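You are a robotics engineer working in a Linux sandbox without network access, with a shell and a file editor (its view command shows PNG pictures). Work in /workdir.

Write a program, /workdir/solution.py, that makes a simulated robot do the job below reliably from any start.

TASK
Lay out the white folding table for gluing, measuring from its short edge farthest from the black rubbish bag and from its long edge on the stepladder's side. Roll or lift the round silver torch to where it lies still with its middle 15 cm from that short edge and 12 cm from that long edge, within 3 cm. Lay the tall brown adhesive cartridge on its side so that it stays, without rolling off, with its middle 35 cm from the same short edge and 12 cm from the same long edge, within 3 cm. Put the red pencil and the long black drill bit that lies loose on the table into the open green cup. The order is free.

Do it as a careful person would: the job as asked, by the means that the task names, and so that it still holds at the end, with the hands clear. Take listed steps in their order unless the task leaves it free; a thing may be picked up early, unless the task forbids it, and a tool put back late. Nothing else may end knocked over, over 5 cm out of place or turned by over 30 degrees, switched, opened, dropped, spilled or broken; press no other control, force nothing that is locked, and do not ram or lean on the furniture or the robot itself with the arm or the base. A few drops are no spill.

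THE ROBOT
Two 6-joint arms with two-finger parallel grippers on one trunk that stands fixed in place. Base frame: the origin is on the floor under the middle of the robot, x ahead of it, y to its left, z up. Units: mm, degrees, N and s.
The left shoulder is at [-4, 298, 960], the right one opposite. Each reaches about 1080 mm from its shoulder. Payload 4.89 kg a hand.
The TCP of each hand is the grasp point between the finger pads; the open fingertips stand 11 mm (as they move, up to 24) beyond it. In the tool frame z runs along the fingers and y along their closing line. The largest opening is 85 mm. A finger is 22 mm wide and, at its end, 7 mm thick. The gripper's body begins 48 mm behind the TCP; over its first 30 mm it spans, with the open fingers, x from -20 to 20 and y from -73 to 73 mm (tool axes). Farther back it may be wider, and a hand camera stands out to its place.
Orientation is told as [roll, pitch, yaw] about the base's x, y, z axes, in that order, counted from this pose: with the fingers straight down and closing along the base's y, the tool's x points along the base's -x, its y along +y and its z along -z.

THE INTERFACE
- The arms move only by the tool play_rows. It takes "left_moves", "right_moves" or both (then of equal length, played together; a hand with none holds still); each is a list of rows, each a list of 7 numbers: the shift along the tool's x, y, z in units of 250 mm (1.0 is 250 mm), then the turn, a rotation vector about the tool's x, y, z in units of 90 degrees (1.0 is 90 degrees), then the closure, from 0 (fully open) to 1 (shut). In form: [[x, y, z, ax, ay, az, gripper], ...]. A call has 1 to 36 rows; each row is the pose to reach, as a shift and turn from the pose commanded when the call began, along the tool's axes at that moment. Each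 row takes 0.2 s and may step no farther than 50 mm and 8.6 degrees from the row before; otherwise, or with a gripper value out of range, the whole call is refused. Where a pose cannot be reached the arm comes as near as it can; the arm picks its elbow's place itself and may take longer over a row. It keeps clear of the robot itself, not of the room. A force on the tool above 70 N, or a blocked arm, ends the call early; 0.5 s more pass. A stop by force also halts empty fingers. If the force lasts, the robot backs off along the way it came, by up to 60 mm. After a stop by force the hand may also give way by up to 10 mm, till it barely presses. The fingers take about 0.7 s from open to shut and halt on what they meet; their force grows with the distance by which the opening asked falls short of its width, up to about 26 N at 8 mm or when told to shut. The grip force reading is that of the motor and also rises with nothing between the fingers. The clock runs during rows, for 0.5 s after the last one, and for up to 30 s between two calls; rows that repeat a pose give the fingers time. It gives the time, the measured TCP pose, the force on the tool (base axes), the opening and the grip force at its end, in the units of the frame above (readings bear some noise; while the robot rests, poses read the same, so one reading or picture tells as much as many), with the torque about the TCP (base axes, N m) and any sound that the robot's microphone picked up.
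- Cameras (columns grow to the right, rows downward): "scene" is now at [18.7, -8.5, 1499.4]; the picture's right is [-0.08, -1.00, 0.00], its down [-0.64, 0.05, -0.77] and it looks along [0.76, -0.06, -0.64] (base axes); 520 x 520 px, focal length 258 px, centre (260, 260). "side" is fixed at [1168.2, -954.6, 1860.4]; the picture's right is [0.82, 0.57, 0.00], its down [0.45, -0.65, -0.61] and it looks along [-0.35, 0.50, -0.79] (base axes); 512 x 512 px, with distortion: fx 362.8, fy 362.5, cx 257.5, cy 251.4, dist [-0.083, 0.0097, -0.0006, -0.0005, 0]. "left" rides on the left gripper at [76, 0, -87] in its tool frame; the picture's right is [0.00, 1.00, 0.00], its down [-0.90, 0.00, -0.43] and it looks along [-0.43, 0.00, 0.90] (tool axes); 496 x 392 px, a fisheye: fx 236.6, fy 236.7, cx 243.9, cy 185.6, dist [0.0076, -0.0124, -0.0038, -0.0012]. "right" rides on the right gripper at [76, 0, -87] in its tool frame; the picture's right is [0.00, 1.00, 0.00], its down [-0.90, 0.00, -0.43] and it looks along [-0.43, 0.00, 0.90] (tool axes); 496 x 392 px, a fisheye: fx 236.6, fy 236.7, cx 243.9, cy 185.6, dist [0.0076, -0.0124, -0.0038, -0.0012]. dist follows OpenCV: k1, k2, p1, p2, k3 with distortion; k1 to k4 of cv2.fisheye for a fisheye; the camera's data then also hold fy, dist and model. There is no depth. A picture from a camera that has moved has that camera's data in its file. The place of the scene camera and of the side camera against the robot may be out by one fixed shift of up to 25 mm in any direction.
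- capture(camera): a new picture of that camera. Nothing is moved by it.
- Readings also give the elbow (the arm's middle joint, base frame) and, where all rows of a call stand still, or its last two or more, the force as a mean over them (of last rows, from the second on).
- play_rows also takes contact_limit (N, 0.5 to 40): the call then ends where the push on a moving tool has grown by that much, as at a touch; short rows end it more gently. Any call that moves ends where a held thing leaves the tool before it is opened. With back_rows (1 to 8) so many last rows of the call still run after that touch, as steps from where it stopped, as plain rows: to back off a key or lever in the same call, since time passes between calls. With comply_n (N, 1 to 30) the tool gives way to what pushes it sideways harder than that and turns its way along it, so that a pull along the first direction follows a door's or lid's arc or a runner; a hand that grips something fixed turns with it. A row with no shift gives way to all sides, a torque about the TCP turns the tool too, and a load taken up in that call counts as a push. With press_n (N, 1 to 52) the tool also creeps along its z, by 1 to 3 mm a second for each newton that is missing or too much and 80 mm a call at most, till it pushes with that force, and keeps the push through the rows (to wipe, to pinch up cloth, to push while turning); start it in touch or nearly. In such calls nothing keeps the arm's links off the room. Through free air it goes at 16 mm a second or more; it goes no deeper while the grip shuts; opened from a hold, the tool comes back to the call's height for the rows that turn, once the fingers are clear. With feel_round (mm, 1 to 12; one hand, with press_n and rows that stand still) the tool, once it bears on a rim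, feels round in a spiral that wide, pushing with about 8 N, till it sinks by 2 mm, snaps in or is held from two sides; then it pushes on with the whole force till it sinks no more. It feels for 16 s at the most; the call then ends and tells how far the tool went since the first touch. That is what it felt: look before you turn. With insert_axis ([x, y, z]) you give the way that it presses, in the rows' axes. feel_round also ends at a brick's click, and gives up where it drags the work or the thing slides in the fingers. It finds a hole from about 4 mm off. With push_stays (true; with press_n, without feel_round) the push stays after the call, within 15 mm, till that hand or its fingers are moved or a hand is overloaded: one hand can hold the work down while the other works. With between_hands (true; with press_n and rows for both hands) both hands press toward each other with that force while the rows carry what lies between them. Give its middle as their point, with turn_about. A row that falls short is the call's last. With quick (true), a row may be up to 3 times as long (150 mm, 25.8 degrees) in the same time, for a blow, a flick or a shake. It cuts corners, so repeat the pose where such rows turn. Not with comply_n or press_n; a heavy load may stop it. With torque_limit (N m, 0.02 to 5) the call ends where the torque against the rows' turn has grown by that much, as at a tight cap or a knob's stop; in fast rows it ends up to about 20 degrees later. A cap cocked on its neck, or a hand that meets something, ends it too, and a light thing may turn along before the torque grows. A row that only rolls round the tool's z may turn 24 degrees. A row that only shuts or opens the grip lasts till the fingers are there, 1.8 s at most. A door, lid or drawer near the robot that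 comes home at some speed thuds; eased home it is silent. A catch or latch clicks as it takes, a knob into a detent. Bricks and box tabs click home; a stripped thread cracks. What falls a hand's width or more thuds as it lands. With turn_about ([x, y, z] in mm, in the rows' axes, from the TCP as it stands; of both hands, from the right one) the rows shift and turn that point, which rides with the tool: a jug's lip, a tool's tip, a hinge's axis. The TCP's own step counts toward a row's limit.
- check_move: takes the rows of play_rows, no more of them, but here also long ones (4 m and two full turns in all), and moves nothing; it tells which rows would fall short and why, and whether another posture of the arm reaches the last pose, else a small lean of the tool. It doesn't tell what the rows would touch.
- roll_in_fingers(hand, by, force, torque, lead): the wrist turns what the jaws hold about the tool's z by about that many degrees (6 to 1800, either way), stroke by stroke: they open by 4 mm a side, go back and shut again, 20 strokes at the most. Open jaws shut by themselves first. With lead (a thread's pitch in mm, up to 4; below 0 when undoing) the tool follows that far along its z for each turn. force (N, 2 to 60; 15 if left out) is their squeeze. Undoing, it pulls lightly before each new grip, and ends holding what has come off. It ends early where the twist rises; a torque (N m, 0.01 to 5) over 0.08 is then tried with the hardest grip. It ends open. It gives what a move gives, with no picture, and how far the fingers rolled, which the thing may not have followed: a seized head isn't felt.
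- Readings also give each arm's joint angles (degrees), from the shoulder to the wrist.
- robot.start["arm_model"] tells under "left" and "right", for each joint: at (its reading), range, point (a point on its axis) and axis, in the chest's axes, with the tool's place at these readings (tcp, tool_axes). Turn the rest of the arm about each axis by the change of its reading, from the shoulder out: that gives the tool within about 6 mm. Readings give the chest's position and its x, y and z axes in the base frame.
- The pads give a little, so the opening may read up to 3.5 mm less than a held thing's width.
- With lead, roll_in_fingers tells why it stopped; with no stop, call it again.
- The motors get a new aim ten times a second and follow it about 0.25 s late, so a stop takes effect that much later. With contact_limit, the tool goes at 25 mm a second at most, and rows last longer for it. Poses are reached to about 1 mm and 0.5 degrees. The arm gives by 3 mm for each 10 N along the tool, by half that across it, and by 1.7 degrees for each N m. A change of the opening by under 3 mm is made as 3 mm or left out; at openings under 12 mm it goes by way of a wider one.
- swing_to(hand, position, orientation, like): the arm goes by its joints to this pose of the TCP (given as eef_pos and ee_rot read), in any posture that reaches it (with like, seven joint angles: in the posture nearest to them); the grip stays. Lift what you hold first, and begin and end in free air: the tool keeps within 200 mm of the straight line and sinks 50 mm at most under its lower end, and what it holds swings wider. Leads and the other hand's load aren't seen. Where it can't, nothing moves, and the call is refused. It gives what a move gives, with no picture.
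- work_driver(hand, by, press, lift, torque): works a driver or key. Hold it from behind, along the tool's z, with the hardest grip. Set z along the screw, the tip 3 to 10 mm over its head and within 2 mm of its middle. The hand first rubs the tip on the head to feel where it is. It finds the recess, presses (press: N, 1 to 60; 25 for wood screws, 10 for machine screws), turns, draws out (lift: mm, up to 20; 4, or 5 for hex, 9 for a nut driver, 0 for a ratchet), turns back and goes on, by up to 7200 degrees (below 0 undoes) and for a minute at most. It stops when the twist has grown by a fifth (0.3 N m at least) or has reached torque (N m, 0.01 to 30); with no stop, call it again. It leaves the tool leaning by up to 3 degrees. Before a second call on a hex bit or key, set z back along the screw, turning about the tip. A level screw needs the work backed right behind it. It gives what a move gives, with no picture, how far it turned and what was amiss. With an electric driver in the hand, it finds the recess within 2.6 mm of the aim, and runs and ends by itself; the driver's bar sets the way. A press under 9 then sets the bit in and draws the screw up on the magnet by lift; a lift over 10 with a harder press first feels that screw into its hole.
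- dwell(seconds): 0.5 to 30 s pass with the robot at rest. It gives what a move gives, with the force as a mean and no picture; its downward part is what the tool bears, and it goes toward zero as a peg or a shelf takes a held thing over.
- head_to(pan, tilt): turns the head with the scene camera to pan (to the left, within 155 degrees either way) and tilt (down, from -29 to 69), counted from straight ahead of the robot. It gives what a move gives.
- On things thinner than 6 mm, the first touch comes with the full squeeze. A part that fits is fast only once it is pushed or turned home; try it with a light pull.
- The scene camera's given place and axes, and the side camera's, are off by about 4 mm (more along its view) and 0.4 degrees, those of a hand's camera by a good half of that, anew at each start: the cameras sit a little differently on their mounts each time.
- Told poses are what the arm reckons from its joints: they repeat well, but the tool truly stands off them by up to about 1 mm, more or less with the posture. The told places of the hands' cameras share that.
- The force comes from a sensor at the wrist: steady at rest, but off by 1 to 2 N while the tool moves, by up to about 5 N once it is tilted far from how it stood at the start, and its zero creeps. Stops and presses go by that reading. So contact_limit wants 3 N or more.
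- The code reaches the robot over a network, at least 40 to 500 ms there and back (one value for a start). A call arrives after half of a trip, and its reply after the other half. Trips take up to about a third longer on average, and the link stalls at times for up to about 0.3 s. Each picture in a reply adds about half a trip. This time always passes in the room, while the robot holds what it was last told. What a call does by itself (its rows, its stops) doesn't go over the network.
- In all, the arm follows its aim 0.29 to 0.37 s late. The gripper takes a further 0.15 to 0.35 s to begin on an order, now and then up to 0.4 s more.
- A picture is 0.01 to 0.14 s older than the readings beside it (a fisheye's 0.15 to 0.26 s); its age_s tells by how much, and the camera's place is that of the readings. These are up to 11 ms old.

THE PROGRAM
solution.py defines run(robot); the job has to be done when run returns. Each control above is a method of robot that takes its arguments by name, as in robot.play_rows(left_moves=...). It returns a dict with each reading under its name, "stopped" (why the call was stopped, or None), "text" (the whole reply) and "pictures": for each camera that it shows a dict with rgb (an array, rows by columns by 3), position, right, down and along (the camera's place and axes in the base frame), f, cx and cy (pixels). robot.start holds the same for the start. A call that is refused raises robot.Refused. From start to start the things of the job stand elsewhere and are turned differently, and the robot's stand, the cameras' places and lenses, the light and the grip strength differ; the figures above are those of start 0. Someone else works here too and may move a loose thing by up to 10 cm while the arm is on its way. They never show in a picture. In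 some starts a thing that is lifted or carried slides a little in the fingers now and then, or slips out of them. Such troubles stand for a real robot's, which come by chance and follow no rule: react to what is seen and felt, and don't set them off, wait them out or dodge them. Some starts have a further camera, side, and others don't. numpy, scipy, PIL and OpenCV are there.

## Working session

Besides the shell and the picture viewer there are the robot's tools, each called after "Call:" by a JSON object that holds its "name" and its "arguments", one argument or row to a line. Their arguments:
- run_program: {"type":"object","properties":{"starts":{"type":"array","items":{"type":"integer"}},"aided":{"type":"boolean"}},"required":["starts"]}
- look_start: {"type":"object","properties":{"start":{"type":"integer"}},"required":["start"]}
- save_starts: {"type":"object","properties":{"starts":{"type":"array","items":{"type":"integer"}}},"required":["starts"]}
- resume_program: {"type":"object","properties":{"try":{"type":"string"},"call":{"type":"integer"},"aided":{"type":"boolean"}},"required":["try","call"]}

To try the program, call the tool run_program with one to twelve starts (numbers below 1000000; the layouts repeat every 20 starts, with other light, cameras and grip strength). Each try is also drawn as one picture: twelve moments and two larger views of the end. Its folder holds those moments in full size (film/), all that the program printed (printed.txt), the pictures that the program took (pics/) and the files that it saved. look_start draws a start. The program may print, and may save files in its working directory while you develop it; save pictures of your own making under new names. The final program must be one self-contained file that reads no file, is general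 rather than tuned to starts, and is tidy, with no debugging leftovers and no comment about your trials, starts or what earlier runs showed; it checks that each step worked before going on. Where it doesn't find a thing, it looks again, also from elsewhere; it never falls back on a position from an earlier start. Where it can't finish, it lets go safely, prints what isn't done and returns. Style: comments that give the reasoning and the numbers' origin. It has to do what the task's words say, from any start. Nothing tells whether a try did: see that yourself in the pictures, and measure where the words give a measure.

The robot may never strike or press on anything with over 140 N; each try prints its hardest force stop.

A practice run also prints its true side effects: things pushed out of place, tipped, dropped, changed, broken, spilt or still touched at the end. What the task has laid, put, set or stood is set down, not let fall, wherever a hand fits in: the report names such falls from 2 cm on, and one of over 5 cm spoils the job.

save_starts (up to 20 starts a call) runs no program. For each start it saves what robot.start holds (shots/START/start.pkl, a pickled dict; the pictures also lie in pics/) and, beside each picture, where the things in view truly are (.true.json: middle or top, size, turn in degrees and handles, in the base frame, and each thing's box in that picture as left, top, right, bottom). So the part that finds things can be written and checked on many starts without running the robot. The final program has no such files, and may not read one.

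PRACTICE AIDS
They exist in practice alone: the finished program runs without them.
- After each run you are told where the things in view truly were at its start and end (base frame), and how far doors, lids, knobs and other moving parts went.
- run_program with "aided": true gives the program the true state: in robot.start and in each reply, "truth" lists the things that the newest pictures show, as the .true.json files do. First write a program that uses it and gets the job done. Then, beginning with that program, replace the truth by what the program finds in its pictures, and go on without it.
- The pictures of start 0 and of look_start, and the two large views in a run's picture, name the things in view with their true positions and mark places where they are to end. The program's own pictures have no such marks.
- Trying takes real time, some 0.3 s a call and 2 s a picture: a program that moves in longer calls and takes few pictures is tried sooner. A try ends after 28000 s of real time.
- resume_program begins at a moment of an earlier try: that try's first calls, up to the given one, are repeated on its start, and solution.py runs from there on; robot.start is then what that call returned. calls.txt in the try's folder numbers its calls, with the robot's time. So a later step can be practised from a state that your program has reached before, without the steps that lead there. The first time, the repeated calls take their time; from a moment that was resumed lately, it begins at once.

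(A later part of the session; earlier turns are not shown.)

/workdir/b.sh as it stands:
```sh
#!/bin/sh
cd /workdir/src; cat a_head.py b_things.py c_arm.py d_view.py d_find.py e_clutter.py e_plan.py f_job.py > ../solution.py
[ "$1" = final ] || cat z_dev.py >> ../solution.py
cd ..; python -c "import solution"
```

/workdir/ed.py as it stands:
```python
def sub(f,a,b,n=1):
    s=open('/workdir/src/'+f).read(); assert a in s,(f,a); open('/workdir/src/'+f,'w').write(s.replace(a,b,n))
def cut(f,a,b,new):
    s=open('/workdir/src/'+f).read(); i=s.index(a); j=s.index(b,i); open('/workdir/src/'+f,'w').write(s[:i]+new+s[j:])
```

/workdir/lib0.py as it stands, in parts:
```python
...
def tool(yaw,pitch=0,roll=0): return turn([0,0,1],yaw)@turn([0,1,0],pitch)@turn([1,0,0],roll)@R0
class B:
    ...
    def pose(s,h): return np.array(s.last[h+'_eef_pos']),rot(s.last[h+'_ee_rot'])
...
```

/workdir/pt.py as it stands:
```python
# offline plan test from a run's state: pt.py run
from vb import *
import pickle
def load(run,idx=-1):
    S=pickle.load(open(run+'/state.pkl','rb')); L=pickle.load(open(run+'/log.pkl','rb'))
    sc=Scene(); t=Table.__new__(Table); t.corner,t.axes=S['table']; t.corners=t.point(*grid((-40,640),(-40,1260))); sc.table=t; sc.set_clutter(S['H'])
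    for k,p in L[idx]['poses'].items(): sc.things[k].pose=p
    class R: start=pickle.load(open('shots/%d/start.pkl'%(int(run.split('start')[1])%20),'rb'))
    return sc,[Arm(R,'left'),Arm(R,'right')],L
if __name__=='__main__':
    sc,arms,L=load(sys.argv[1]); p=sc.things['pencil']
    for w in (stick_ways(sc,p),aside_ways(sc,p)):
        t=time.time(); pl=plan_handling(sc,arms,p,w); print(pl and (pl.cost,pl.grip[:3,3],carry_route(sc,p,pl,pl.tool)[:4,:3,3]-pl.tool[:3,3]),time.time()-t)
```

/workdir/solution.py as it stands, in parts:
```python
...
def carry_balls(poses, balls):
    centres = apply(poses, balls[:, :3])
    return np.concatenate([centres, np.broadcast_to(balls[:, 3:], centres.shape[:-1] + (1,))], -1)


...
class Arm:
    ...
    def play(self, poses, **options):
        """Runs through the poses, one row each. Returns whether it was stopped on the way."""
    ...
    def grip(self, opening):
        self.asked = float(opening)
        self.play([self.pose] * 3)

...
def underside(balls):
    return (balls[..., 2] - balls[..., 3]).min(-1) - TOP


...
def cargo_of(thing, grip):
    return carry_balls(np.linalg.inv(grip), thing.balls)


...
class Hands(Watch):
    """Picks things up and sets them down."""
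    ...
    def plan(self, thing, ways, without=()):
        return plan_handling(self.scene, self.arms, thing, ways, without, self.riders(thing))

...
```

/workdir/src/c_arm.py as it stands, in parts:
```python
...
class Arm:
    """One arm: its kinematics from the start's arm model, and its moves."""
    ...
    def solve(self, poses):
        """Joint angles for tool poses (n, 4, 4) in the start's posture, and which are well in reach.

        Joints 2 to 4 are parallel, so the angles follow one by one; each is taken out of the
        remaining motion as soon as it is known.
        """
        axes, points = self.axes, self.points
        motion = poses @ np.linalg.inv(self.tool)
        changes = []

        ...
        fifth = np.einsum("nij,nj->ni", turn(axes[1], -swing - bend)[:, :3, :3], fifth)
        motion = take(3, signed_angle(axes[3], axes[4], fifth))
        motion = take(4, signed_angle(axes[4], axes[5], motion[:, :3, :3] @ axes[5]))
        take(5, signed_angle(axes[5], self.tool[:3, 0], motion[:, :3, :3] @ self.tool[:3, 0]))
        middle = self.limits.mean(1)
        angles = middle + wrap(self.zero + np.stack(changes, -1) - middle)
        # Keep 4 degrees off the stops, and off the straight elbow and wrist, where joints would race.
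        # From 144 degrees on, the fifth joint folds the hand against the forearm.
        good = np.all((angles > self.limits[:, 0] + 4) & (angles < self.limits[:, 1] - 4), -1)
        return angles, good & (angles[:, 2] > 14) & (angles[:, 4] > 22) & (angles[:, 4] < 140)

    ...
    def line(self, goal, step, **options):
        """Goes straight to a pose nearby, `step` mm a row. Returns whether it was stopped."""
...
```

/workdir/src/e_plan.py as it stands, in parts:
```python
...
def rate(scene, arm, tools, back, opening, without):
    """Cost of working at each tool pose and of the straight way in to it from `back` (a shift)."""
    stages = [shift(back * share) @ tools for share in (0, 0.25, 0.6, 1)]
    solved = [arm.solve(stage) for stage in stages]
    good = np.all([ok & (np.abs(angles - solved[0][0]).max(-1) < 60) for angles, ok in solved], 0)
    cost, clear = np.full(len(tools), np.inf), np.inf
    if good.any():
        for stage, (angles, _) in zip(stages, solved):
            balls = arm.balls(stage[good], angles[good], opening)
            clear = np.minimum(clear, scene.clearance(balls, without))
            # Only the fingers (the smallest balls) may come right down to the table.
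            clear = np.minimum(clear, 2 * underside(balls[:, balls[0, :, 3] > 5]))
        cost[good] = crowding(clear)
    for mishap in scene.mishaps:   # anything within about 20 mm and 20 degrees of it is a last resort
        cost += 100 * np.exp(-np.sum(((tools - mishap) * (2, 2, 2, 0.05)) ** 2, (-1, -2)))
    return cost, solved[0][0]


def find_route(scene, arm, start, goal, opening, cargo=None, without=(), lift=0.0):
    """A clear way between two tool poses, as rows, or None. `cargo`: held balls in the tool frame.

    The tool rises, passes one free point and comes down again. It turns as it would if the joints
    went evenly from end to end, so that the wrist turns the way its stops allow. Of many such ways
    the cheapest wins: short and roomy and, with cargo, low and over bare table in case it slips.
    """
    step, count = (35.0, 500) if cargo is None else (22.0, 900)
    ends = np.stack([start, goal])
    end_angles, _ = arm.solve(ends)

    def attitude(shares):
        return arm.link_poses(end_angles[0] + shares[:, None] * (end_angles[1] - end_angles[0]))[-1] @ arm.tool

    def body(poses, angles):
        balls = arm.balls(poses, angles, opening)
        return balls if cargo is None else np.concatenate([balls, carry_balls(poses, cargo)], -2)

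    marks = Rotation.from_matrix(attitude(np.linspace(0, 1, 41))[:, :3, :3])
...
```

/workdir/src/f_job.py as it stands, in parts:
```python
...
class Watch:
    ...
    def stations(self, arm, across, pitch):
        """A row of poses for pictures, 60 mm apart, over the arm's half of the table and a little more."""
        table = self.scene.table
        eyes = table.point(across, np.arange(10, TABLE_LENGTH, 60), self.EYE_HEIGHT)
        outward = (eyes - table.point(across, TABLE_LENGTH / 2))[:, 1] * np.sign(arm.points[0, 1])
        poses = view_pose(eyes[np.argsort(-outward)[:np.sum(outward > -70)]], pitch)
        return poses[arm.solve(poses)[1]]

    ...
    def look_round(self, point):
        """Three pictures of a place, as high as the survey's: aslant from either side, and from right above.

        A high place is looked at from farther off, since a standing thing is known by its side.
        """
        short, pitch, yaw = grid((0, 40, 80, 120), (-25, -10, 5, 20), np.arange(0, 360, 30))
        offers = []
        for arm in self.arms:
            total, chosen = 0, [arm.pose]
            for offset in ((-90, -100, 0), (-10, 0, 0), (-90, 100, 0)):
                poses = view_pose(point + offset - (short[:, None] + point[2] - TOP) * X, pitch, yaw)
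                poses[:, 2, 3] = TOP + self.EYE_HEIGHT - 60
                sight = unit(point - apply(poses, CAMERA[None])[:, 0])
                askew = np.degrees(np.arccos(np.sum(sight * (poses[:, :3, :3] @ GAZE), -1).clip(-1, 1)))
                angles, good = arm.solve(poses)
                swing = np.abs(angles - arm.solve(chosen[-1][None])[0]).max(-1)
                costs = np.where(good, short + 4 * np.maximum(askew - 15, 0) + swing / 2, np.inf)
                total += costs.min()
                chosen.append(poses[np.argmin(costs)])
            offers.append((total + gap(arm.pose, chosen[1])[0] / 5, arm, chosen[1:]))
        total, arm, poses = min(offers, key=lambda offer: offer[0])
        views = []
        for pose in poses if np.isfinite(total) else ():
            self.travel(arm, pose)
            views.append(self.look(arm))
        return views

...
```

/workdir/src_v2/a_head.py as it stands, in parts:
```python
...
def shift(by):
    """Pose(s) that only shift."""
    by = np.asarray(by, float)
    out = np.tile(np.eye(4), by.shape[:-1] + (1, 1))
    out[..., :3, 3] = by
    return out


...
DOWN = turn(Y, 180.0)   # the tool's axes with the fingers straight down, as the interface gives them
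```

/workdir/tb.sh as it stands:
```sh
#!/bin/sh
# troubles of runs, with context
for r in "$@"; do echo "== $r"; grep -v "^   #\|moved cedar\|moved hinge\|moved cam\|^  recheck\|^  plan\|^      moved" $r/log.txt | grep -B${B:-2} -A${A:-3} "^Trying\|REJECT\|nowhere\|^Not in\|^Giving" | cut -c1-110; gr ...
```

```bash
cd /workdir; grep -n -B12 -A8 -m1 "did not get" runs/018_start38/log.txt | grep -v "moved \|recheck" | cut -c1-150; grep -B1 "did not get" runs/018_start38/log.txt | grep "#" | tail -3 | cut -c1-150; B=3 A=2 ./tb.sh runs/018_start53;  ./tb.sh runs/018_start3[2567]; grep -B6 "inhand" runs/018_start53/log.txt | grep "STOP\|moved [bp]" | cut -c1-160
```

```text
178-  glance cup r 0.70 s 0.43 d 0 0 at [643. -45. 880.] yaw 0 ERR 1 1 -1
179-   #142 242.6 left 2r [645.5, -42.4, 1126.7] [0.4, -64.1, -135.0] F [0.6, 1.1, -0.4] o 14.0   
180-   #143 248.2 left 9r [645.3, -41.8, 1012.8] [-0.1, -63.8, -134.9] F [-0.1, 0.0, 0.4] o 14.0 5  
182-   #144 250.2 left 6r [645.0, -41.6, 1004.6] [-0.2, -63.8, -134.9] F [0.3, -0.3, 0.2] o 14.0 3  
184-   #145 capture left pic 62 glance cup
185-  glance cup r 0.64 s 0.79 d 5 3 at [642. -49. 880.] yaw -3 ERR -0 -3 -4
186-   #146 252.4 left 3r [645.0, -41.6, 1004.4] [0.3, -64.0, -135.3] F [0.0, 0.6, -0.2] o 26.0   
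188-   #147 255.3 left 10r [645.7, -41.6, 1126.1] [0.2, -64.0, -135.3] F [0.9, 0.4, -0.6] o 26.0   
189-   #148 257.4 left 21r [641.0, -46.5, 1156.1] [2.2, -61.5, -139.6] F [0.4, 0.6, 0.3] o 85.2   
190:Trying again: the left hand did not get to where it was sent.
191-   #149 258.5 left 17r [638.8, -47.4, 1156.3] [1.6, -60.4, -139.5] F [0.2, 0.0, 0.0] o 85.2   
192-Trying again: the left hand did not get to where it was sent.
193-   #150 259.5 left 16r [635.3, -48.5, 1156.3] [0.7, -59.6, -139.2] F [1.3, 0.4, -0.7] o 85.2   
194-Trying again: the left hand did not get to where it was sent.
195-   #151 260.6 left 16r [633.4, -49.4, 1156.8] [1.2, -58.5, -140.5] F [-0.1, 0.1, 0.3] o 85.2   
196-Trying again: the left hand did not get to where it was sent.
197-   #152 261.6 left 15r [630.2, -51.0, 1156.9] [0.4, -57.5, -140.4] F [0.3, 0.7, 0.4] o 85.2   
198-Trying again: the left hand did not get to where it was sent.
   #167 277.6 left 12r [582.8, -78.9, 1167.3] [-5.8, -32.4, -146.6] F [0.1, 0.5, 0.5] o 85.2   
   #168 278.8 left 11r [576.6, -84.1, 1170.0] [-6.5, -27.8, -147.8] F [1.2, 0.7, 0.4] o 85.2   
   #169 280.1 left 11r [569.1, -91.8, 1174.6] [-7.2, -21.8, -149.1] F [0.7, 0.0, 0.7] o 85.2   
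== runs/018_start53
  glance bit r 0.84 s 1.00 d 3 0 at [ 621. -400.  884.] yaw 95 ERR 1 -4 0
  glance bit r 0.78 s 1.00 d 2 1 at [ 621. -398.  884.] yaw 96 ERR 1 -2 1
  inhand bit [-51.  12. -92.] o 0.0 tilt 0 vs 11
Trying again: the bit slipped out of the fingers.
  incup bit None 
  locate bit 3 q 0.74  at [ 625. -377.  884.] yaw 94 ERR 2 -3 -1
--
  glance pencil r 0.89 s 1.00 d 2 1 at [653. -67. 884.] yaw 2 ERR -1 -1 0
  glance pencil r 0.83 s 1.00 d 6 1 at [646. -68. 884.] yaw 2 ERR -8 -2 0
  inhand pencil [ -19.    7. -177.] o 0.0 tilt 0 vs 1
Trying again: the pencil slipped out of the fingers.
  incup pencil None 
  locate pencil 3 q 0.93  at [657. -74. 884.] yaw 4 ERR 0 -2 -0
torch left 1,bit right 8,bit right 8,pencil left 13,pencil left 13,cup left 56,cartridge left 82,cup left 7,
  inhand bit [-51.  12. -92.] o 0.0 tilt 0 vs 11
  inhand pencil [ -19.    7. -177.] o 0.0 tilt 0 vs 1
== runs/018_start32
torch left 1,bit right 35,pencil right 55,cartridge right 94,
== runs/018_start35
torch left 1,bit right 7,pencil left 49,cup right 53,cartridge left 48,cup right 17,
== runs/018_start36
torch left 1,bit right 8,cup right 14,pencil right 13,cup right 17,cartridge left 42,cup right 2,
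== runs/018_start37
torch left 1,bit right 7,cup left 55,pencil left 13,cup left 7,cartridge left 33,
   #119 197.4 right 27r [630.3, -290.5, 964.2] [4.6, 31.6, 102.0] F [-0.6, -1.3, -1.1] o 0.0  STOP stopped in row 6 (right hand): the held thing left the tool; 
      moved bit [620.0, -396.0, 884.0] -> [623.0, -374.0, 884.0] -85.0 0
   #156 284.2 left 36r [613.3, -77.8, 1033.6] [-1.9, -41.6, 5.3] F [2.6, -1.1, -3.6] o 0.0  STOP stopped in row 8 (left hand): the held thing left the tool;  
      moved pencil [654.0, -66.0, 883.0] -> [657.0, -72.0, 883.0] 4.0 0
```

```bash
cd /workdir && grep -A3 "#169 " runs/018_start38/log.txt | cut -c1-130; grep -A6 "#170 " runs/018_start38/log.txt | grep "left [0-9]*r" | cut -c1-130; cat > exp_short.py <<'E'

def run(robot):
    arm=Arm(robot,'left'); print(robot.start['left_joint angles'],robot.start['left_elbow'],robot.start['right_joint angles'],robot.start['right_eef_pos']); print(arm.solve(arm.pose[None])[0].round(1), arm.limits.tolist())
    goal=shift((569.1, -91.8, 1174.6)); goal[:3,:3]=Rotation.from_euler('xyz',[-7.2, -21.8, -149.1],degrees=True).as_matrix(); goal=goal@DOWN
    print(arm.solve(goal[None])[0].round(1))
    class S:
        Refused=robot.Refused
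        def play_rows(s,**k):
            print(robot.check_move(**k)['text'][:700]); r=robot.play_rows(**k); print(r['text'][:900]); return r
    arm.robot=S(); arm.line(goal,30)
E
cat src/a_head.py src/b_things.py src/c_arm.py exp_short.py > solution.py
```

```text
   #169 280.1 left 11r [569.1, -91.8, 1174.6] [-7.2, -21.8, -149.1] F [0.7, 0.0, 0.7] o 85.2   
Trying again: the left hand did not get to where it was sent.
   #170 282.9 left 10r [524.4, -160.9, 1220.3] [-0.1, 25.2, -150.2] F [-0.2, 0.3, 0.1] o 85.2   
   #171 capture left pic 63 look_round
   #170 282.9 left 10r [524.4, -160.9, 1220.3] [-0.1, 25.2, -150.2] F [-0.2, 0.3, 0.1] o 85.2   
   #172 285.5 left 7r [604.5, -60.7, 1219.1] [-0.1, 25.2, -149.8] F [-0.7, 0.1, 0.5] o 85.2   
   #174 288.1 left 7r [525.0, 39.1, 1219.6] [0.4, 24.9, -149.6] F [-0.8, -0.7, 0.5] o 85.2   
```

Call:
{"name": "resume_program", "arguments": {
  "try": "018_start38",
  "call": 149
}}

```text
start 38: the program ran to its end; ended at 262 s after 2 calls; force stops 0; side effects: none; picture: runs/019_start38/film.png
truly, at the start (base frame, mm): torch middle [800.0, 291.0, 902.0], turned 0.0 degrees; folding table top [894.0, -200.0, 880.0], turned -90.0 degrees; adhesive cartridge middle [916.0, -91.0, 1022.0], turned -89.0 degrees; carpenter pencil middle [738.0, -164.0, 883.0], turned -20.0 degrees; green parts cup middle [641.0, -47.0, 935.0], turned -89.0 degrees; twist drill bit middle [625.0, -410.0, 884.0], turned -86.0 degrees
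truly, at the end (base frame, mm): torch middle [717.0, 263.0, 902.0], turned -1.0 degrees; folding table top [894.0, -200.0, 880.0], turned -90.0 degrees; adhesive cartridge middle [916.0, -91.0, 1022.0], turned -89.0 degrees; carpenter pencil middle [640.0, -48.0, 950.0], turned 46.0 degrees; green parts cup middle [642.0, -46.0, 935.0], turned -89.0 degrees; twist drill bit middle [642.0, -47.0, 900.0], turned -134.0 degrees; lid middle [880.0, -215.0, 1120.0], turned -115.0 degrees; impact driver middle [730.0, -550.0, 1018.0], turned 10.0 degrees; cedar shim middle [710.0, -235.0, 884.0], turned 6.0 degrees; impact driver direction switch middle [741.0, -552.0, 1039.0], slid to 0.0 (shut 0.0, open 7.0); cedar shim middle [715.0, -275.0, 884.0], turned 9.0 degrees; impact driver trigger middle [763.0, -544.0, 1025.0], slid to -0.0 (shut 0.0, open 8.0); water bottle middle [880.0, -215.0, 1001.0], turned -115.0 degrees; impact driver chuck middle [809.0, -536.0, 1071.0], turned to 0.0 degrees (shut 0.0, open 360.0); hinge leaflet middle [870.0, 5.0, 880.0], its own corners [[784.0, 40.0, 880.0], [811.0, -66.0, 880.0], [956.0, -30.0, 880.0], [929.0, 76.0, 881.0]], 100% lying open; impact driver battery middle [735.0, -549.0, 908.0], turned 10.0 degrees
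truly, parts that move: impact driver direction switch slides from 0 (shut) to 7 (open) mm: 0 at the start, 0 to 0 on the way, 0 at the end; impact driver trigger slides from 0 (shut) to 8 (open) mm: -0 at the start, -0 to -0 on the way, -0 at the end; impact driver chuck turns from 0 (shut) to 360 (open) degrees: 0 at the start, 0 to 0 on the way, 0 at the end; open hinge carton front flap turns from 0 (shut) to 120 (open) degrees: 62 at the start, 62 to 62 on the way, 62 at the end; organizer left latch turns from 0 (shut) to 60 (open) degrees: 0 at the start, 0 to 0 on the way, 0 at the end; open hinge carton right flap turns from 0 (shut) to 120 (open) degrees: 92 at the start, 92 to 92 on the way, 92 at the end; organizer right latch turns from 0 (shut) to 60 (open) degrees: 0 at the start, 0 to 0 on the way, 0 at the end; organizer lid turns from 0 (shut) to 105 (open) degrees: -0 at the start, -0 to -0 on the way, -0 at the end
[14.3, 60.8, 0.0, 2.3, 19.0, 43.4, -144.0] [417.9, 322.1, 1167.9] [-37.1, -22.3, 0.0, 98.0, 87.6, 81.0, -36.0] [455.0, -503.5, 1236.9]
[[  14.3   61.9    0.    17.8   43.4 -144. ]] [[-170.0, 170.0], [-95.0, 112.0], [2.0, 164.0], [-66.0, 273.0], [-170.0, 170.0], [-175.0, 175.0]]
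[[  29.4   55.1    0.    37.5   75.1 -123.5]]
every row is in reach
clock: 261.5
left_eef_pos: [568.8, -91.4, 1174.5]
left_ee_rot: [-7.1, -21.9, -149.3]
left_wrist_force: [0.2, 0.0, 0.3]
left_wrist_torque: [-0.01, 0.0, 0.01]
left_opening: 85.2
left_finger_force: 0.1
left_joint angles: [29.3, 53.9, 0.0, 2.4, 38.7, 75.0, -123.7]
left_elbow: [356.0, 246.1, 1209.9]
right_eef_pos: [455.0, -503.4, 1237.0]
right_ee_rot: [0.1, -14.9, -0.1]
right_wrist_force: [-0.1, -0.4, 0.1]
right_wrist_torque: [0.05, -0.03, 0.06]
right_opening: 85.2
right_finger_force: 0.1
right_joint angles: [-37.1, -22.3, 0.0, 98.0, 87.6, 81.0, -36.1]
right_elbow: [-65.1, -316.9, 1352.9]
left joints allow a turn about the tool's z of: [50.0, -290.0]
chest position: [-0.3, 0.1, 959.9]
chest axes: [[1.0, 0.0, 0.0001], [0.0, 1.0, 0.0], [-0.0001, 0.0, 1.0]]
head pan, tilt: [-4.9, 38.6]
```

```bash
cd /workdir && grep -n "solve(" src/[c-f]*.py | grep -v "def solve" | cut -c1-150 && python - <<'E'
from ed import *
sub('c_arm.py',"in the start's posture, and which are well in reach.","in the start's posture, and the slack: above 0 where well in reach.")
cut('c_arm.py','        good = np.all((angles > self.limits','\n\n','''        low, high = self.limits[:, 0] + 4, self.limits[:, 1] - 4
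        low[2], low[4], high[4] = 14, 22, 140
        overstretch = 300 * np.maximum(cosine - 1, 0)   # about 1.5 for each mm out of reach
        return angles, np.minimum(angles - low, high - angles).min(-1) - overstretch''')
sub('e_plan.py','[ok & (np.abs(angles - solved[0][0]).max(-1) < 60) for angles, ok in solved]','[(slack > 0) & (np.abs(angles - solved[0][0]).max(-1) < 60) for angles, slack in solved]')
sub('e_plan.py','    end_angles, _ = arm.solve(ends)\n','    end_angles, end_slack = arm.solve(ends)\n')
sub('e_plan.py','''        angles, good = arm.solve(poses)
        if not good[np.argmax(good):].all() or np.abs''','''        angles, slack = arm.solve(poses)
        if slack.min() < min(end_slack.min() - 1, 0) or np.abs''')
sub('f_job.py','return poses[arm.solve(poses)[1]]','return poses[arm.solve(poses)[1] > 0]')
sub('f_job.py','angles, good = arm.solve(poses)','angles, slack = arm.solve(poses)')
sub('f_job.py','costs = np.where(good, short','costs = np.where(slack > 0, short')
E
./b.sh; python - <<'E'
from pt import *
sc,arms,L=load('runs/018_start38',62); a=arms[0]
def P(p,r):
    g=shift(p); g[:3,:3]=Rotation.from_euler('xyz',r,degrees=True).as_matrix(); return g@DOWN
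sc.things['pencil'].pose=None; print(a.limits.dtype)
for s in (P((645.7, -41.6, 1126.1),(0.2, -64.0, -135.3)),P((641.0, -46.5, 1156.1),(2.2, -61.5, -139.6))):
    r=find_route(sc,a,s,P((524.4, -160.9, 1220.3),(-0.1, 25.2, -150.2)),85); print(a.solve(s[None])[1], None if r is None else a.solve(r)[1].round())
E
```

```text
src/e_plan.py:74:    solved = [arm.solve(stage) for stage in stages]
src/e_plan.py:98:    end_angles, _ = arm.solve(ends)
src/e_plan.py:132:        angles, good = arm.solve(poses)
src/f_job.py:56:        return poses[arm.solve(poses)[1]]
src/f_job.py:85:                angles, good = arm.solve(poses)
src/f_job.py:86:                swing = np.abs(angles - arm.solve(chosen[-1][None])[0]).max(-1)
float64
[8.87807036] [ 9.  9. 16. 22. 27. 32. 37. 41. 44. 44. 38. 33. 28. 24. 21. 19. 18. 19.
 20. 20. 20. 20.]
[-14.26332617] [-15. -15.   6.  15.  22.  27.  33.  37.  42.  42.  36.  31.  26.  23.
  20.  18.  18.  18.  20.  20.  20.  20.]
```

```bash
cd /workdir && cat > src/z_inject.py <<'E'

# ---- development only: drop each thing once during its carry
INJECT=['torch','bit','pencil','cartridge','cup']
_ca2=Hands.carry
def _carry2(s,thing,plan,move,*a,**k):
    if thing.name in INJECT and move==plan.arm.play and len(a[0])>8:
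        INJECT.remove(thing.name); rng=np.random.default_rng(int(abs(plan.tool[0,3])*1000)); n=len(a[0])
        cut=rng.integers(3,9) if rng.random()<.6 else rng.integers(3,n)
        def mv(rows):
            arm=plan.arm; arm.play(rows[:cut]); print('DROP',thing.name,'row',cut,'of',n,'height %.0f'%underside(carry_balls(arm.pose,cargo_of(thing,plan.grip))))
            arm.grip(thing.thickness+14); arm.grip(0); return True
        return _ca2(s,thing,plan,mv,*a,**k)
    return _ca2(s,thing,plan,move,*a,**k)
Hands.carry=_carry2
E
./b.sh; cat src/z_inject.py >> solution.py; python -c "import solution"
```

```text
(no output)
```

Call:
{"name": "run_program", "arguments": {
  "starts": [40,41,43,47,50,54],
  "aided": true
}}

```text
start 40: the program ran to its end; ended at 591 s after 294 calls; force stops 0; side effects: none; picture: runs/020_start40/film.png
truly, at the start (base frame, mm): torch middle [766.0, 287.0, 902.0], turned 0.0 degrees; folding table top [894.0, -200.0, 880.0], turned -90.0 degrees; adhesive cartridge middle [895.0, -105.0, 1022.0], turned -74.0 degrees; carpenter pencil middle [654.0, -168.0, 883.0], turned 4.0 degrees; green parts cup middle [742.0, -33.0, 935.0], turned -156.0 degrees; twist drill bit middle [625.0, -410.0, 884.0], turned -86.0 degrees; cedar shim middle [710.0, -235.0, 884.0], turned 6.0 degrees; cedar shim middle [715.0, -275.0, 884.0], turned 9.0 degrees; impact driver middle [730.0, -550.0, 1018.0], turned 10.0 degrees; lid middle [880.0, -215.0, 1120.0], turned -115.0 degrees; impact driver direction switch middle [741.0, -552.0, 1039.0], slid to 0.0 (shut 0.0, open 7.0); impact driver trigger middle [763.0, -544.0, 1025.0], slid to -0.0 (shut 0.0, open 8.0); plinth clip pack middle [755.0, -390.0, 896.0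], turned 22.0 degrees; impact driver chuck middle [809.0, -536.0, 1071.0], turned to 0.0 degrees (shut 0.0, open 360.0)
truly, at the end (base frame, mm): torch middle [718.0, 258.0, 902.0], turned -1.0 degrees; folding table top [894.0, -200.0, 880.0], turned -90.0 degrees; adhesive cartridge middle [699.0, 52.0, 903.0], turned 65.0 degrees; carpenter pencil middle [722.0, -98.0, 947.0], turned 53.0 degrees; green parts cup middle [741.0, -75.0, 935.0], turned -172.0 degrees; twist drill bit middle [685.0, -80.0, 884.0], turned -82.0 degrees; impact driver middle [730.0, -550.0, 1018.0], turned 10.0 degrees; impact driver trigger middle [763.0, -544.0, 1025.0], slid to -0.0 (shut 0.0, open 8.0); impact driver chuck middle [809.0, -536.0, 1071.0], turned to 0.0 degrees (shut 0.0, open 360.0); impact driver battery middle [735.0, -549.0, 908.0], turned 10.0 degrees
truly, parts that move: impact driver direction switch slides from 0 (shut) to 7 (open) mm: 0 at the start, 0 to 0 on the way, 0 at the end; impact driver trigger slides from 0 (shut) to 8 (open) mm: -0 at the start, -0 to -0 on the way, -0 at the end; impact driver chuck turns from 0 (shut) to 360 (open) degrees: 0 at the start, 0 to 0 on the way, 0 at the end; open hinge carton front flap turns from 0 (shut) to 120 (open) degrees: 62 at the start, 61.6 to 62 on the way, 61.6 at the end; organizer left latch turns from 0 (shut) to 60 (open) degrees: 0 at the start, 0 to 0 on the way, 0 at the end; open hinge carton right flap turns from 0 (shut) to 120 (open) degrees: 92 at the start, 92 to 92 on the way, 92 at the end; impact driver battery release catch turns from 0 (shut) to 14 (open) degrees: -0 at the start, -0 to -0 on the way, -0 at the end; organizer right latch turns from 0 (shut) to 60 (open) degrees: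 0 at the start, 0 to 0 on the way, 0 at the end
DROP bit row 17 of 26 height 119
Trying again: the bit slipped out of the fingers.
DROP pencil row 4 of 28 height 38
Trying again: the pencil slipped out of the fingers.
DROP cartridge row 5 of 38 height 38
Trying again: the cartridge met something on its way.
The table is laid out.

start 41: the program ran to its end; ended at 1274 s after 659 calls; force stops 0; side effects: parts cup was pushed out of place; picture: runs/020_start41/film.png
truly, at the start (base frame, mm): torch middle [743.0, 338.0, 902.0], turned 0.0 degrees; folding table top [894.0, -200.0, 880.0], turned -90.0 degrees; adhesive cartridge middle [877.0, -115.0, 1022.0], turned -135.0 degrees; carpenter pencil middle [628.0, -19.0, 883.0], turned -105.0 degrees; green parts cup middle [729.0, -50.0, 935.0], turned 92.0 degrees; twist drill bit middle [618.0, -449.0, 884.0], turned 97.0 degrees
truly, at the end (base frame, mm): torch middle [720.0, 255.0, 902.0], turned -1.0 degrees; folding table top [894.0, -200.0, 880.0], turned -90.0 degrees; adhesive cartridge middle [877.0, -115.0, 1022.0], turned -135.0 degrees; carpenter pencil middle [718.0, -17.0, 887.0], turned -72.0 degrees; green parts cup middle [883.0, -14.0, 935.0], turned 93.0 degrees; twist drill bit middle [883.0, -14.0, 900.0], turned 48.0 degrees; impact driver middle [730.0, -550.0, 1018.0], turned 10.0 degrees; impact driver direction switch middle [741.0, -552.0, 1039.0], slid to 0.0 (shut 0.0, open 7.0); impact driver trigger middle [763.0, -544.0, 1025.0], slid to -0.0 (shut 0.0, open 8.0); impact driver chuck middle [809.0, -536.0, 1071.0], turned to 0.0 degrees (shut 0.0, open 360.0); impact driver battery middle [735.0, -549.0, 908.0], turned 10.0 degrees
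truly, parts that move: impact driver chuck turns from 0 (shut) to 360 (open) degrees: 0 at the start, 0 to 0 on the way, 0 at the end; open hinge carton front flap turns from 0 (shut) to 120 (open) degrees: 62 at the start, 61.6 to 62 on the way, 61.6 at the end; impact driver trigger slides from 0 (shut) to 8 (open) mm: -0 at the start, -0 to -0 on the way, -0 at the end; impact driver direction switch slides from 0 (shut) to 7 (open) mm: 0 at the start, 0 to 0 on the way, 0 at the end; open hinge carton right flap turns from 0 (shut) to 120 (open) degrees: 92 at the start, 92 to 92 on the way, 92 at the end; organizer right latch turns from 0 (shut) to 60 (open) degrees: 0 at the start, 0 to 0 on the way, 0 at the end; organizer left latch turns from 0 (shut) to 60 (open) degrees: 0 at the start, 0 to 0 on the way, 0 at the end; impact driver battery release catch turns from 0 (shut) to 14 (open) degrees: -0 at the start, -0 to -0 on the way, -0 at the end
DROP torch row 5 of 9 height 17
Trying again: the torch slipped out of the fingers.
DROP bit row 12 of 26 height 75
Trying again: the bit slipped out of the fingers.
DROP cup row 3 of 9 height 6
Trying again: the cup met something on its way.
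DROP pencil row 13 of 29 height 80
Trying again: the pencil slipped out of the fingers.
Trying again: the fingers did not close on the pencil.
Trying again: the pencil is not where it was.
Trying again: the fingers did not close on the pencil.
Trying again: the fingers did not close on the pencil.
Trying again: the fingers did not close on the pencil.
Trying again: the fingers did not close on the pencil.
Trying again: the fingers did not close on the pencil.
Trying again: the fingers did not close on the pencil.
Trying again: the fingers did not close on the pencil.
Trying again: the fingers did not close on the pencil.
Trying again: the pencil is not where it was.
Trying again: the fingers did not close on the pencil.
Trying again: the fingers did not close on the pencil.
Trying again: the fingers did not close on the pencil.
Trying again: the fingers did not close on the pencil.
Trying again: the fingers did not close on the pencil.
Trying again: the fingers did not close on the pencil.
Trying again: the fingers did not close on the pencil.
Trying again: the fingers did not close on the pencil.
Trying again: the fingers did not close on the pencil.
Trying again: the fingers did not close on the pencil.
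Trying again: the fingers did not close on the pencil.
Not in place: cartridge, pencil, cup.

start 43: the program ran to its end; ended at 611 s after 312 calls; force stops 0; side effects: manual was pushed out of place; picture: runs/020_start43/film.png
truly, at the start (base frame, mm): torch middle [668.0, 228.0, 902.0], turned 0.0 degrees; folding table top [844.0, -200.0, 880.0], turned -90.0 degrees; adhesive cartridge middle [850.0, -101.0, 1022.0], turned -164.0 degrees; carpenter pencil middle [688.0, -164.0, 883.0], turned -20.0 degrees; green parts cup middle [685.0, 1.0, 935.0], turned 180.0 degrees; twist drill bit middle [566.0, -447.0, 884.0], turned 101.0 degrees; lid middle [830.0, -215.0, 1120.0], turned -115.0 degrees; cedar shim middle [660.0, -235.0, 884.0], turned 6.0 degrees; cedar shim middle [665.0, -275.0, 884.0], turned 9.0 degrees; impact driver middle [680.0, -550.0, 1018.0], turned 10.0 degrees; impact driver direction switch middle [691.0, -552.0, 1039.0], slid to 0.0 (shut 0.0, open 7.0); impact driver trigger middle [713.0, -544.0, 1025.0], slid to -0.0 (shut 0.0, open 8.0); impact driver chuck middle [759.0, -536.0, 1071.0], turned to 0.0 degrees (shut 0.0, open 360.0); plinth clip pack middle [705.0, -390.0, 896.0], turned 22.0 degrees; organizer left latch middle [807.0, -340.0, 957.0], turned to 0.0 degrees (shut 0.0, open 60.0); water bottle middle [830.0, -215.0, 1001.0], turned -115.0 degrees
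truly, at the end (base frame, mm): torch middle [670.0, 265.0, 902.0], turned 0.0 degrees; folding table top [844.0, -200.0, 880.0], turned -90.0 degrees; adhesive cartridge middle [663.0, 47.0, 904.0], turned -114.0 degrees; carpenter pencil middle [669.0, -38.0, 950.0], turned 25.0 degrees; green parts cup middle [667.0, -39.0, 935.0], turned 160.0 degrees; twist drill bit middle [666.0, -38.0, 900.0], turned 25.0 degrees; impact driver middle [680.0, -550.0, 1018.0], turned 10.0 degrees; impact driver trigger middle [713.0, -544.0, 1025.0], slid to -0.0 (shut 0.0, open 8.0); impact driver chuck middle [759.0, -536.0, 1071.0], turned to 0.0 degrees (shut 0.0, open 360.0); impact driver battery middle [685.0, -549.0, 908.0], turned 10.0 degrees; plinth clip pack middle [705.0, -390.0, 896.0], turned 22.0 degrees; impact driver battery release catch middle [744.0, -539.0, 908.0], turned to -0.0 degrees (shut 0.0, open 14.0); organizer right latch middle [802.0, -470.0, 957.0], turned to 0.0 degrees (shut 0.0, open 60.0)
truly, parts that move: impact driver direction switch slides from 0 (shut) to 7 (open) mm: 0 at the start, 0 to 0 on the way, 0 at the end; impact driver trigger slides from 0 (shut) to 8 (open) mm: -0 at the start, -0 to -0 on the way, -0 at the end; impact driver chuck turns from 0 (shut) to 360 (open) degrees: 0 at the start, 0 to 0 on the way, 0 at the end; organizer left latch turns from 0 (shut) to 60 (open) degrees: 0 at the start, 0 to 0 on the way, 0 at the end; impact driver battery release catch turns from 0 (shut) to 14 (open) degrees: -0 at the start, -0 to -0 on the way, -0 at the end; organizer right latch turns from 0 (shut) to 60 (open) degrees: 0 at the start, 0 to 0 on the way, 0 at the end; open hinge carton front flap turns from 0 (shut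) to 120 (open) degrees: 62 at the start, 61.5 to 62 on the way, 61.5 at the end; open hinge carton right flap turns from 0 (shut) to 120 (open) degrees: 92 at the start, 92 to 92 on the way, 92 at the end
DROP bit row 20 of 29 height 113
Trying again: the bit slipped out of the fingers.
DROP pencil row 18 of 33 height 89
Trying again: the pencil slipped out of the fingers.
DROP cup row 11 of 13 height 6
Trying again: the cup met something on its way.
DROP cartridge row 8 of 38 height 67
Trying again: the cartridge met something on its way.
The table is laid out.

start 47: the program ran to its end; ended at 882 s after 497 calls; force stops 0; side effects: none; picture: runs/020_start47/film.png
truly, at the start (base frame, mm): torch middle [759.0, 388.0, 902.0], turned 0.0 degrees; folding table top [894.0, -150.0, 880.0], turned -90.0 degrees; adhesive cartridge middle [886.0, -62.0, 1022.0], turned 78.0 degrees; carpenter pencil middle [738.0, -114.0, 883.0], turned -20.0 degrees; green parts cup middle [759.0, 43.0, 935.0], turned -145.0 degrees; twist drill bit middle [625.0, -360.0, 884.0], turned -86.0 degrees; cedar shim middle [710.0, -185.0, 884.0], turned 6.0 degrees
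truly, at the end (base frame, mm): torch middle [717.0, 312.0, 902.0], turned 0.0 degrees; folding table top [894.0, -150.0, 880.0], turned -90.0 degrees; adhesive cartridge middle [712.0, 112.0, 903.0], turned 1.0 degrees; carpenter pencil middle [789.0, 21.0, 944.0], turned 50.0 degrees; green parts cup middle [799.0, 43.0, 935.0], turned -166.0 degrees; twist drill bit middle [791.0, 82.0, 928.0], turned -166.0 degrees; impact driver middle [730.0, -500.0, 1018.0], turned 10.0 degrees; impact driver direction switch middle [741.0, -502.0, 1039.0], slid to 0.0 (shut 0.0, open 7.0); impact driver trigger middle [763.0, -494.0, 1025.0], slid to -0.0 (shut 0.0, open 8.0); impact driver chuck middle [809.0, -486.0, 1071.0], turned to 0.0 degrees (shut 0.0, open 360.0); impact driver battery middle [735.0, -499.0, 908.0], turned 10.0 degrees
truly, parts that move: impact driver direction switch slides from 0 (shut) to 7 (open) mm: 0 at the start, 0 to 0 on the way, 0 at the end; impact driver trigger slides from 0 (shut) to 8 (open) mm: -0 at the start, -0 to -0 on the way, -0 at the end; impact driver chuck turns from 0 (shut) to 360 (open) degrees: 0 at the start, 0 to 0 on the way, 0 at the end; open hinge carton front flap turns from 0 (shut) to 120 (open) degrees: 62 at the start, 61.5 to 62 on the way, 61.5 at the end; organizer left latch turns from 0 (shut) to 60 (open) degrees: 0 at the start, 0 to 0 on the way, 0 at the end; open hinge carton right flap turns from 0 (shut) to 120 (open) degrees: 92 at the start, 92 to 92 on the way, 92 at the end; impact driver battery release catch turns from 0 (shut) to 14 (open) degrees: -0 at the start, -0 to -0 on the way, -0 at the end; organizer right latch turns from 0 (shut) to 60 (open) degrees: 0 at the start, 0 to 0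 on the way, 0 at the end
DROP torch row 5 of 9 height 16
Trying again: the torch met something on its way.
DROP bit row 24 of 28 height 143
Trying again: the bit slipped out of the fingers.
The bit is nowhere to be seen.
DROP cup row 4 of 14 height 61
Trying again: the cup slipped out of the fingers.
Trying again: the cartridge is not where it was.
DROP cartridge row 5 of 51 height 22
Trying again: the cartridge met something on its way.
Trying again: the pencil is not where it was.
DROP pencil row 28 of 34 height 155
Trying again: the pencil slipped out of the fingers.
Not in place: bit.

start 50: the program ran to its end; ended at 693 s after 325 calls; force stops 0; side effects: none; picture: runs/020_start50/film.png
truly, at the start (base frame, mm): torch middle [701.0, 250.0, 902.0], turned 0.0 degrees; adhesive cartridge middle [820.0, -104.0, 1022.0], turned -165.0 degrees; carpenter pencil middle [693.0, -144.0, 883.0], turned 39.0 degrees; green parts cup middle [653.0, -5.0, 935.0], turned 77.0 degrees; twist drill bit middle [575.0, -410.0, 884.0], turned -86.0 degrees; lid middle [830.0, -215.0, 1120.0], turned -115.0 degrees; cedar shim middle [665.0, -275.0, 884.0], turned 9.0 degrees; cedar shim middle [660.0, -235.0, 884.0], turned 6.0 degrees; impact driver middle [680.0, -550.0, 1018.0], turned 10.0 degrees; impact driver direction switch middle [691.0, -552.0, 1039.0], slid to 0.0 (shut 0.0, open 7.0); impact driver trigger middle [713.0, -544.0, 1025.0], slid to -0.0 (shut 0.0, open 8.0); impact driver chuck middle [759.0, -536.0, 1071.0], turned to 0.0 degrees (shut 0.0, open 360.0); plinth clip pack middle [705.0, -390.0, 896.0], turned 22.0 degrees; organizer left latch middle [807.0, -340.0, 957.0], turned to 0.0 degrees (shut 0.0, open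 60.0); water bottle middle [830.0, -215.0, 1001.0], turned -115.0 degrees
truly, at the end (base frame, mm): torch middle [669.0, 260.0, 902.0], turned -1.0 degrees; folding table top [844.0, -200.0, 880.0], turned -90.0 degrees; adhesive cartridge middle [661.0, 48.0, 904.0], turned 60.0 degrees; carpenter pencil middle [650.0, -43.0, 937.0], turned 106.0 degrees; green parts cup middle [642.0, -38.0, 935.0], turned 68.0 degrees; twist drill bit middle [643.0, -38.0, 897.0], turned -157.0 degrees; impact driver middle [680.0, -550.0, 1018.0], turned 10.0 degrees; impact driver direction switch middle [691.0, -552.0, 1039.0], slid to 0.0 (shut 0.0, open 7.0); impact driver trigger middle [713.0, -544.0, 1025.0], slid to -0.0 (shut 0.0, open 8.0); impact driver chuck middle [759.0, -536.0, 1071.0], turned to 0.0 degrees (shut 0.0, open 360.0); impact driver battery middle [685.0, -549.0, 908.0], turned 10.0 degrees; plinth clip pack middle [705.0, -390.0, 896.0], turned 22.0 degrees; impact driver battery release catch middle [744.0, -539.0, 908.0], turned to -0.0 degrees (shut 0.0, open 14.0); organizer right latch middle [802.0, -472.0, 957.0], turned to 0.0 degrees (shut 0.0, open 60.0)
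truly, parts that move: impact driver direction switch slides from 0 (shut) to 7 (open) mm: 0 at the start, 0 to 0 on the way, 0 at the end; impact driver trigger slides from 0 (shut) to 8 (open) mm: -0 at the start, -0 to -0 on the way, -0 at the end; impact driver chuck turns from 0 (shut) to 360 (open) degrees: 0 at the start, 0 to 0 on the way, 0 at the end; organizer left latch turns from 0 (shut) to 60 (open) degrees: 0 at the start, 0 to 0 on the way, 0 at the end; impact driver battery release catch turns from 0 (shut) to 14 (open) degrees: -0 at the start, -0 to -0 on the way, -0 at the end; organizer right latch turns from 0 (shut) to 60 (open) degrees: 0 at the start, 0 to 0 on the way, 0 at the end; open hinge carton front flap turns from 0 (shut) to 120 (open) degrees: 62 at the start, 61.5 to 62 on the way, 61.5 at the end; open hinge carton right flap turns from 0 (shut) to 120 (open) degrees: 92 at the start, 92 to 92 on the way, 92 at the end
DROP bit row 6 of 26 height 56
Trying again: the bit slipped out of the fingers.
DROP pencil row 18 of 29 height 134
Trying again: the pencil slipped out of the fingers.
DROP cup row 7 of 9 height 6
Trying again: the cup met something on its way.
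DROP cartridge row 6 of 31 height 18
Trying again: the cartridge slipped out of the fingers.
Trying again: the cartridge slipped out of the fingers.
The table is laid out.

start 54: the program ran to its end; ended at 559 s after 282 calls; force stops 0; side effects: none; picture: runs/020_start54/film.png
truly, at the start (base frame, mm): torch middle [759.0, 332.0, 902.0], turned 0.0 degrees; folding table top [844.0, -150.0, 880.0], turned -90.0 degrees; adhesive cartridge middle [875.0, -57.0, 1022.0], turned 33.0 degrees; carpenter pencil middle [602.0, -75.0, 883.0], turned 5.0 degrees; green parts cup middle [669.0, 22.0, 935.0], turned -176.0 degrees; twist drill bit middle [645.0, -573.0, 884.0], turned -4.0 degrees; lid middle [830.0, -165.0, 1120.0], turned -115.0 degrees; cedar shim middle [660.0, -185.0, 884.0], turned 6.0 degrees; cedar shim middle [665.0, -225.0, 884.0], turned 9.0 degrees
truly, at the end (base frame, mm): torch middle [667.0, 320.0, 902.0], turned -1.0 degrees; folding table top [844.0, -150.0, 880.0], turned -90.0 degrees; adhesive cartridge middle [704.0, 428.0, 903.0], turned -90.0 degrees; carpenter pencil middle [668.0, 19.0, 931.0], turned 49.0 degrees; green parts cup middle [670.0, 21.0, 935.0], turned -176.0 degrees; twist drill bit middle [670.0, 21.0, 900.0], turned 139.0 degrees; impact driver middle [680.0, -500.0, 1018.0], turned 10.0 degrees; impact driver chuck middle [759.0, -486.0, 1071.0], turned to 0.0 degrees (shut 0.0, open 360.0); impact driver battery middle [685.0, -499.0, 908.0], turned 10.0 degrees; impact driver battery release catch middle [744.0, -489.0, 908.0], turned to -0.0 degrees (shut 0.0, open 14.0)
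truly, parts that move: impact driver chuck turns from 0 (shut) to 360 (open) degrees: 0 at the start, 0 to 0 on the way, 0 at the end; impact driver battery release catch turns from 0 (shut) to 14 (open) degrees: -0 at the start, -0 to -0 on the way, -0 at the end; open hinge carton front flap turns from 0 (shut) to 120 (open) degrees: 62 at the start, 61.7 to 62 on the way, 61.7 at the end; impact driver trigger slides from 0 (shut) to 8 (open) mm: -0 at the start, -0 to -0 on the way, -0 at the end; impact driver direction switch slides from 0 (shut) to 7 (open) mm: 0 at the start, 0 to 0 on the way, 0 at the end; organizer left latch turns from 0 (shut) to 60 (open) degrees: 0 at the start, 0 to 0 on the way, 0 at the end; open hinge carton right flap turns from 0 (shut) to 120 (open) degrees: 92 at the start, 92 to 92 on the way, 92 at the end; organizer right latch turns from 0 (shut) to 60 (open) degrees: 0 at the start, 0 to 0 on the way, 0 at the end
DROP torch row 4 of 9 height 17
Trying again: the torch slipped out of the fingers.
DROP bit row 6 of 52 height 128
Trying again: the bit slipped out of the fingers.
DROP pencil row 8 of 28 height 104
Trying again: the pencil slipped out of the fingers.
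DROP cartridge row 23 of 44 height 93
Trying again: the cartridge slipped out of the fingers.
Not in place: cartridge.
```

```bash
cd /workdir; A=7 B=0 ./tb.sh runs/020_start40 | head -30; grep "incup bit\|locate bit\|moved bit" runs/020_start40/log.txt | cut -c1-110; echo; grep -n "DROP\|^HANDLE\|leaflet" runs/020_start43/log.txt | cut -c1-120; echo; sed -n '/DROP cartridge/,$p' runs/020_start54/log.txt | grep -v "^   #\|moved [hc][iea][ndm]\|recheck" | cut -c1-150 | head -24
```

```text
== runs/020_start40
Trying again: the bit slipped out of the fingers.
  incup bit at [736. -40. 892.] yaw 152 ERR 51 40 -36 [-0.    0.32  0.09]
  incup pencil None 
  locate pencil 3 q 0.91  at [ 655. -182.  884.] yaw -10 ERR 1 -0 0
HANDLE pencil left cost 11
  glance pencil r 0.98 s 1.00 d 5 0 at [ 650. -185.  884.] yaw -10 ERR -4 -3 0
  glance pencil r 0.93 s 1.00 d 8 0 at [ 648. -186.  884.] yaw -10 ERR -6 -4 0
  glance pencil r 0.83 s 1.00 d 17 0 at [ 638. -184.  884.] yaw -10 ERR -16 -2 0
--
Trying again: the pencil slipped out of the fingers.
  incup pencil None 
  locate pencil 3 q 0.88  at [ 661. -173.  884.] yaw -4 ERR 0 -1 -0
HANDLE pencil left cost 10
  glance pencil r 0.98 s 1.00 d 5 0 at [ 657. -176.  884.] yaw -5 ERR -4 -4 -1
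  glance pencil r 0.94 s 1.00 d 7 0 at [ 655. -176.  884.] yaw -4 ERR -6 -4 -0
  glance pencil r 0.83 s 1.00 d 16 1 at [ 645. -174.  884.] yaw -5 ERR -16 -2 -1
  glance cup r 0.41 s 0.66 d 0 0 at [739. -35. 880.] yaw 23 ERR -4 -2 -1
--
Trying again: the cartridge met something on its way.
  locate cartridge 3 q 0.82  at [ 896.  -83. 1022.] yaw 0 ERR 0 -0 0
HANDLE cartridge left cost 99
  glance cartridge r 0.98 s 1.00 d 5 0 at [ 901.  -85. 1022.] yaw 0 ERR 5 -2 0
  glance cartridge r 0.96 s 1.00 d 4 0 at [ 900.  -84. 1022.] yaw 0 ERR 4 -1 0
  glance cartridge r 0.69 s 0.95 d 4 0 at [ 900.  -84. 1022.] yaw 0 ERR 4 -1 0
  locate cartridge 3 q 0.92  at [704.  42. 904.] yaw -20 ERR 6 -1 0
  locate cup 3 q 0.68  at [745. -76. 880.] yaw 8 ERR 4 -1 0
torch left 1,bit right 8,pencil left 11,pencil left 10,cup right 32,cartridge left 91,cartridge left 99,cartridge right 85,
  inhand bit [-101.   53. -184.] o 0.0 tilt 0 vs 44
  inhand pencil [ 10.   9. -98.] o 0.0 tilt 0 vs 7
  locate bit 42 q 0.78  at [ 623. -412.  884.] yaw 94 ERR -2 -2 -0
      moved bit [625.0, -410.0, 884.0] -> [697.0, -137.0, 1043.0] -98.0 44
      moved bit [697.0, -137.0, 1043.0] -> [685.0, -80.0, 884.0] -82.0 0
  incup bit at [736. -40. 892.] yaw 152 ERR 51 40 -36 [-0.    0.32  0.09]

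101:HANDLE torch left cost 1
129:HANDLE bit right cost 8
143:DROP bit row 20 of 29 height 113
162:HANDLE bit left cost 37
199:HANDLE pencil left cost 13
212:DROP pencil row 18 of 33 height 89
231:HANDLE pencil right cost 19
268:HANDLE cup left cost 61
285:DROP cup row 11 of 13 height 6
314:HANDLE cup left cost 61
350:HANDLE cartridge left cost 268
363:DROP cartridge row 8 of 38 height 67
372:      moved hinge leaflet [820.0, 5.0, 880.0] -> [814.0, 43.0, 892.0] None None
376:      moved hinge leaflet [814.0, 43.0, 892.0] -> [814.0, 47.0, 893.0] None None
384:      moved hinge leaflet [814.0, 47.0, 893.0] -> [810.0, 59.0, 897.0] None None
399:HANDLE cartridge left cost 291
413:      moved hinge leaflet [810.0, 59.0, 897.0] -> [731.0, 45.0, 894.0] None None
416:      moved hinge leaflet [731.0, 45.0, 894.0] -> [730.0, 33.0, 893.0] None None
431:HANDLE cup left cost 67

DROP cartridge row 23 of 44 height 93
      moved cartridge [771.0, 307.0, 1110.0] -> [780.0, 245.0, 903.0] -89.0 90
  inhand cartridge [-205.   48. -159.] o 0.0 tilt 90 vs 31
Trying again: the cartridge slipped out of the fingers.
  locate cartridge 3 q 0.88  at [783. 248. 904.] yaw 1 ERR 3 3 -0
  plan cartridge None
  plan cartridge None
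  plan cartridge None
  plan cartridge None
  plan cartridge left cost 56 grip [-130.   -0.    9.] [ 0.  0. -1.] toolz [ 0.  0. -1.] put [200.  40.  24.] [1. 0. 0.] toolz [ 0.  0. -1.] 2.4s
HANDLE cartridge left cost 56
  glance cartridge r 0.77 s 0.71 d 0 0 at [783. 248. 904.] yaw 1 ERR 3 3 -0
  glance cartridge r 0.97 s 0.33 d 0 0 at [783. 248. 904.] yaw 1 ERR 3 3 -0
  glance cartridge r 0.27 s 0.21 d 0 0 at [783. 248. 904.] yaw 1 ERR 3 3 -0
      moved cartridge [780.0, 245.0, 903.0] -> [742.0, 428.0, 920.0] -89.0 91
      moved cartridge [742.0, 428.0, 920.0] -> [741.0, 428.0, 910.0] -90.0 90
      moved cartridge [741.0, 428.0, 910.0] -> [742.0, 426.0, 903.0] -90.0 90
  locate cartridge 3 q 0.82  at [741. 423. 904.] yaw -0 ERR -1 -3 1
  plan cartridge None
  plan cartridge None
  plan cartridge None
  plan cartridge None
  plan cartridge left cost 4 grip [-0. -0.  9.] [ 0.  0. -1.] toolz [ 0. -0. -1.] put [160.  40.  24.] [1. 0. 0.] toolz [ 0.  0. -1.] 0.5s
HANDLE cartridge left cost 4
```

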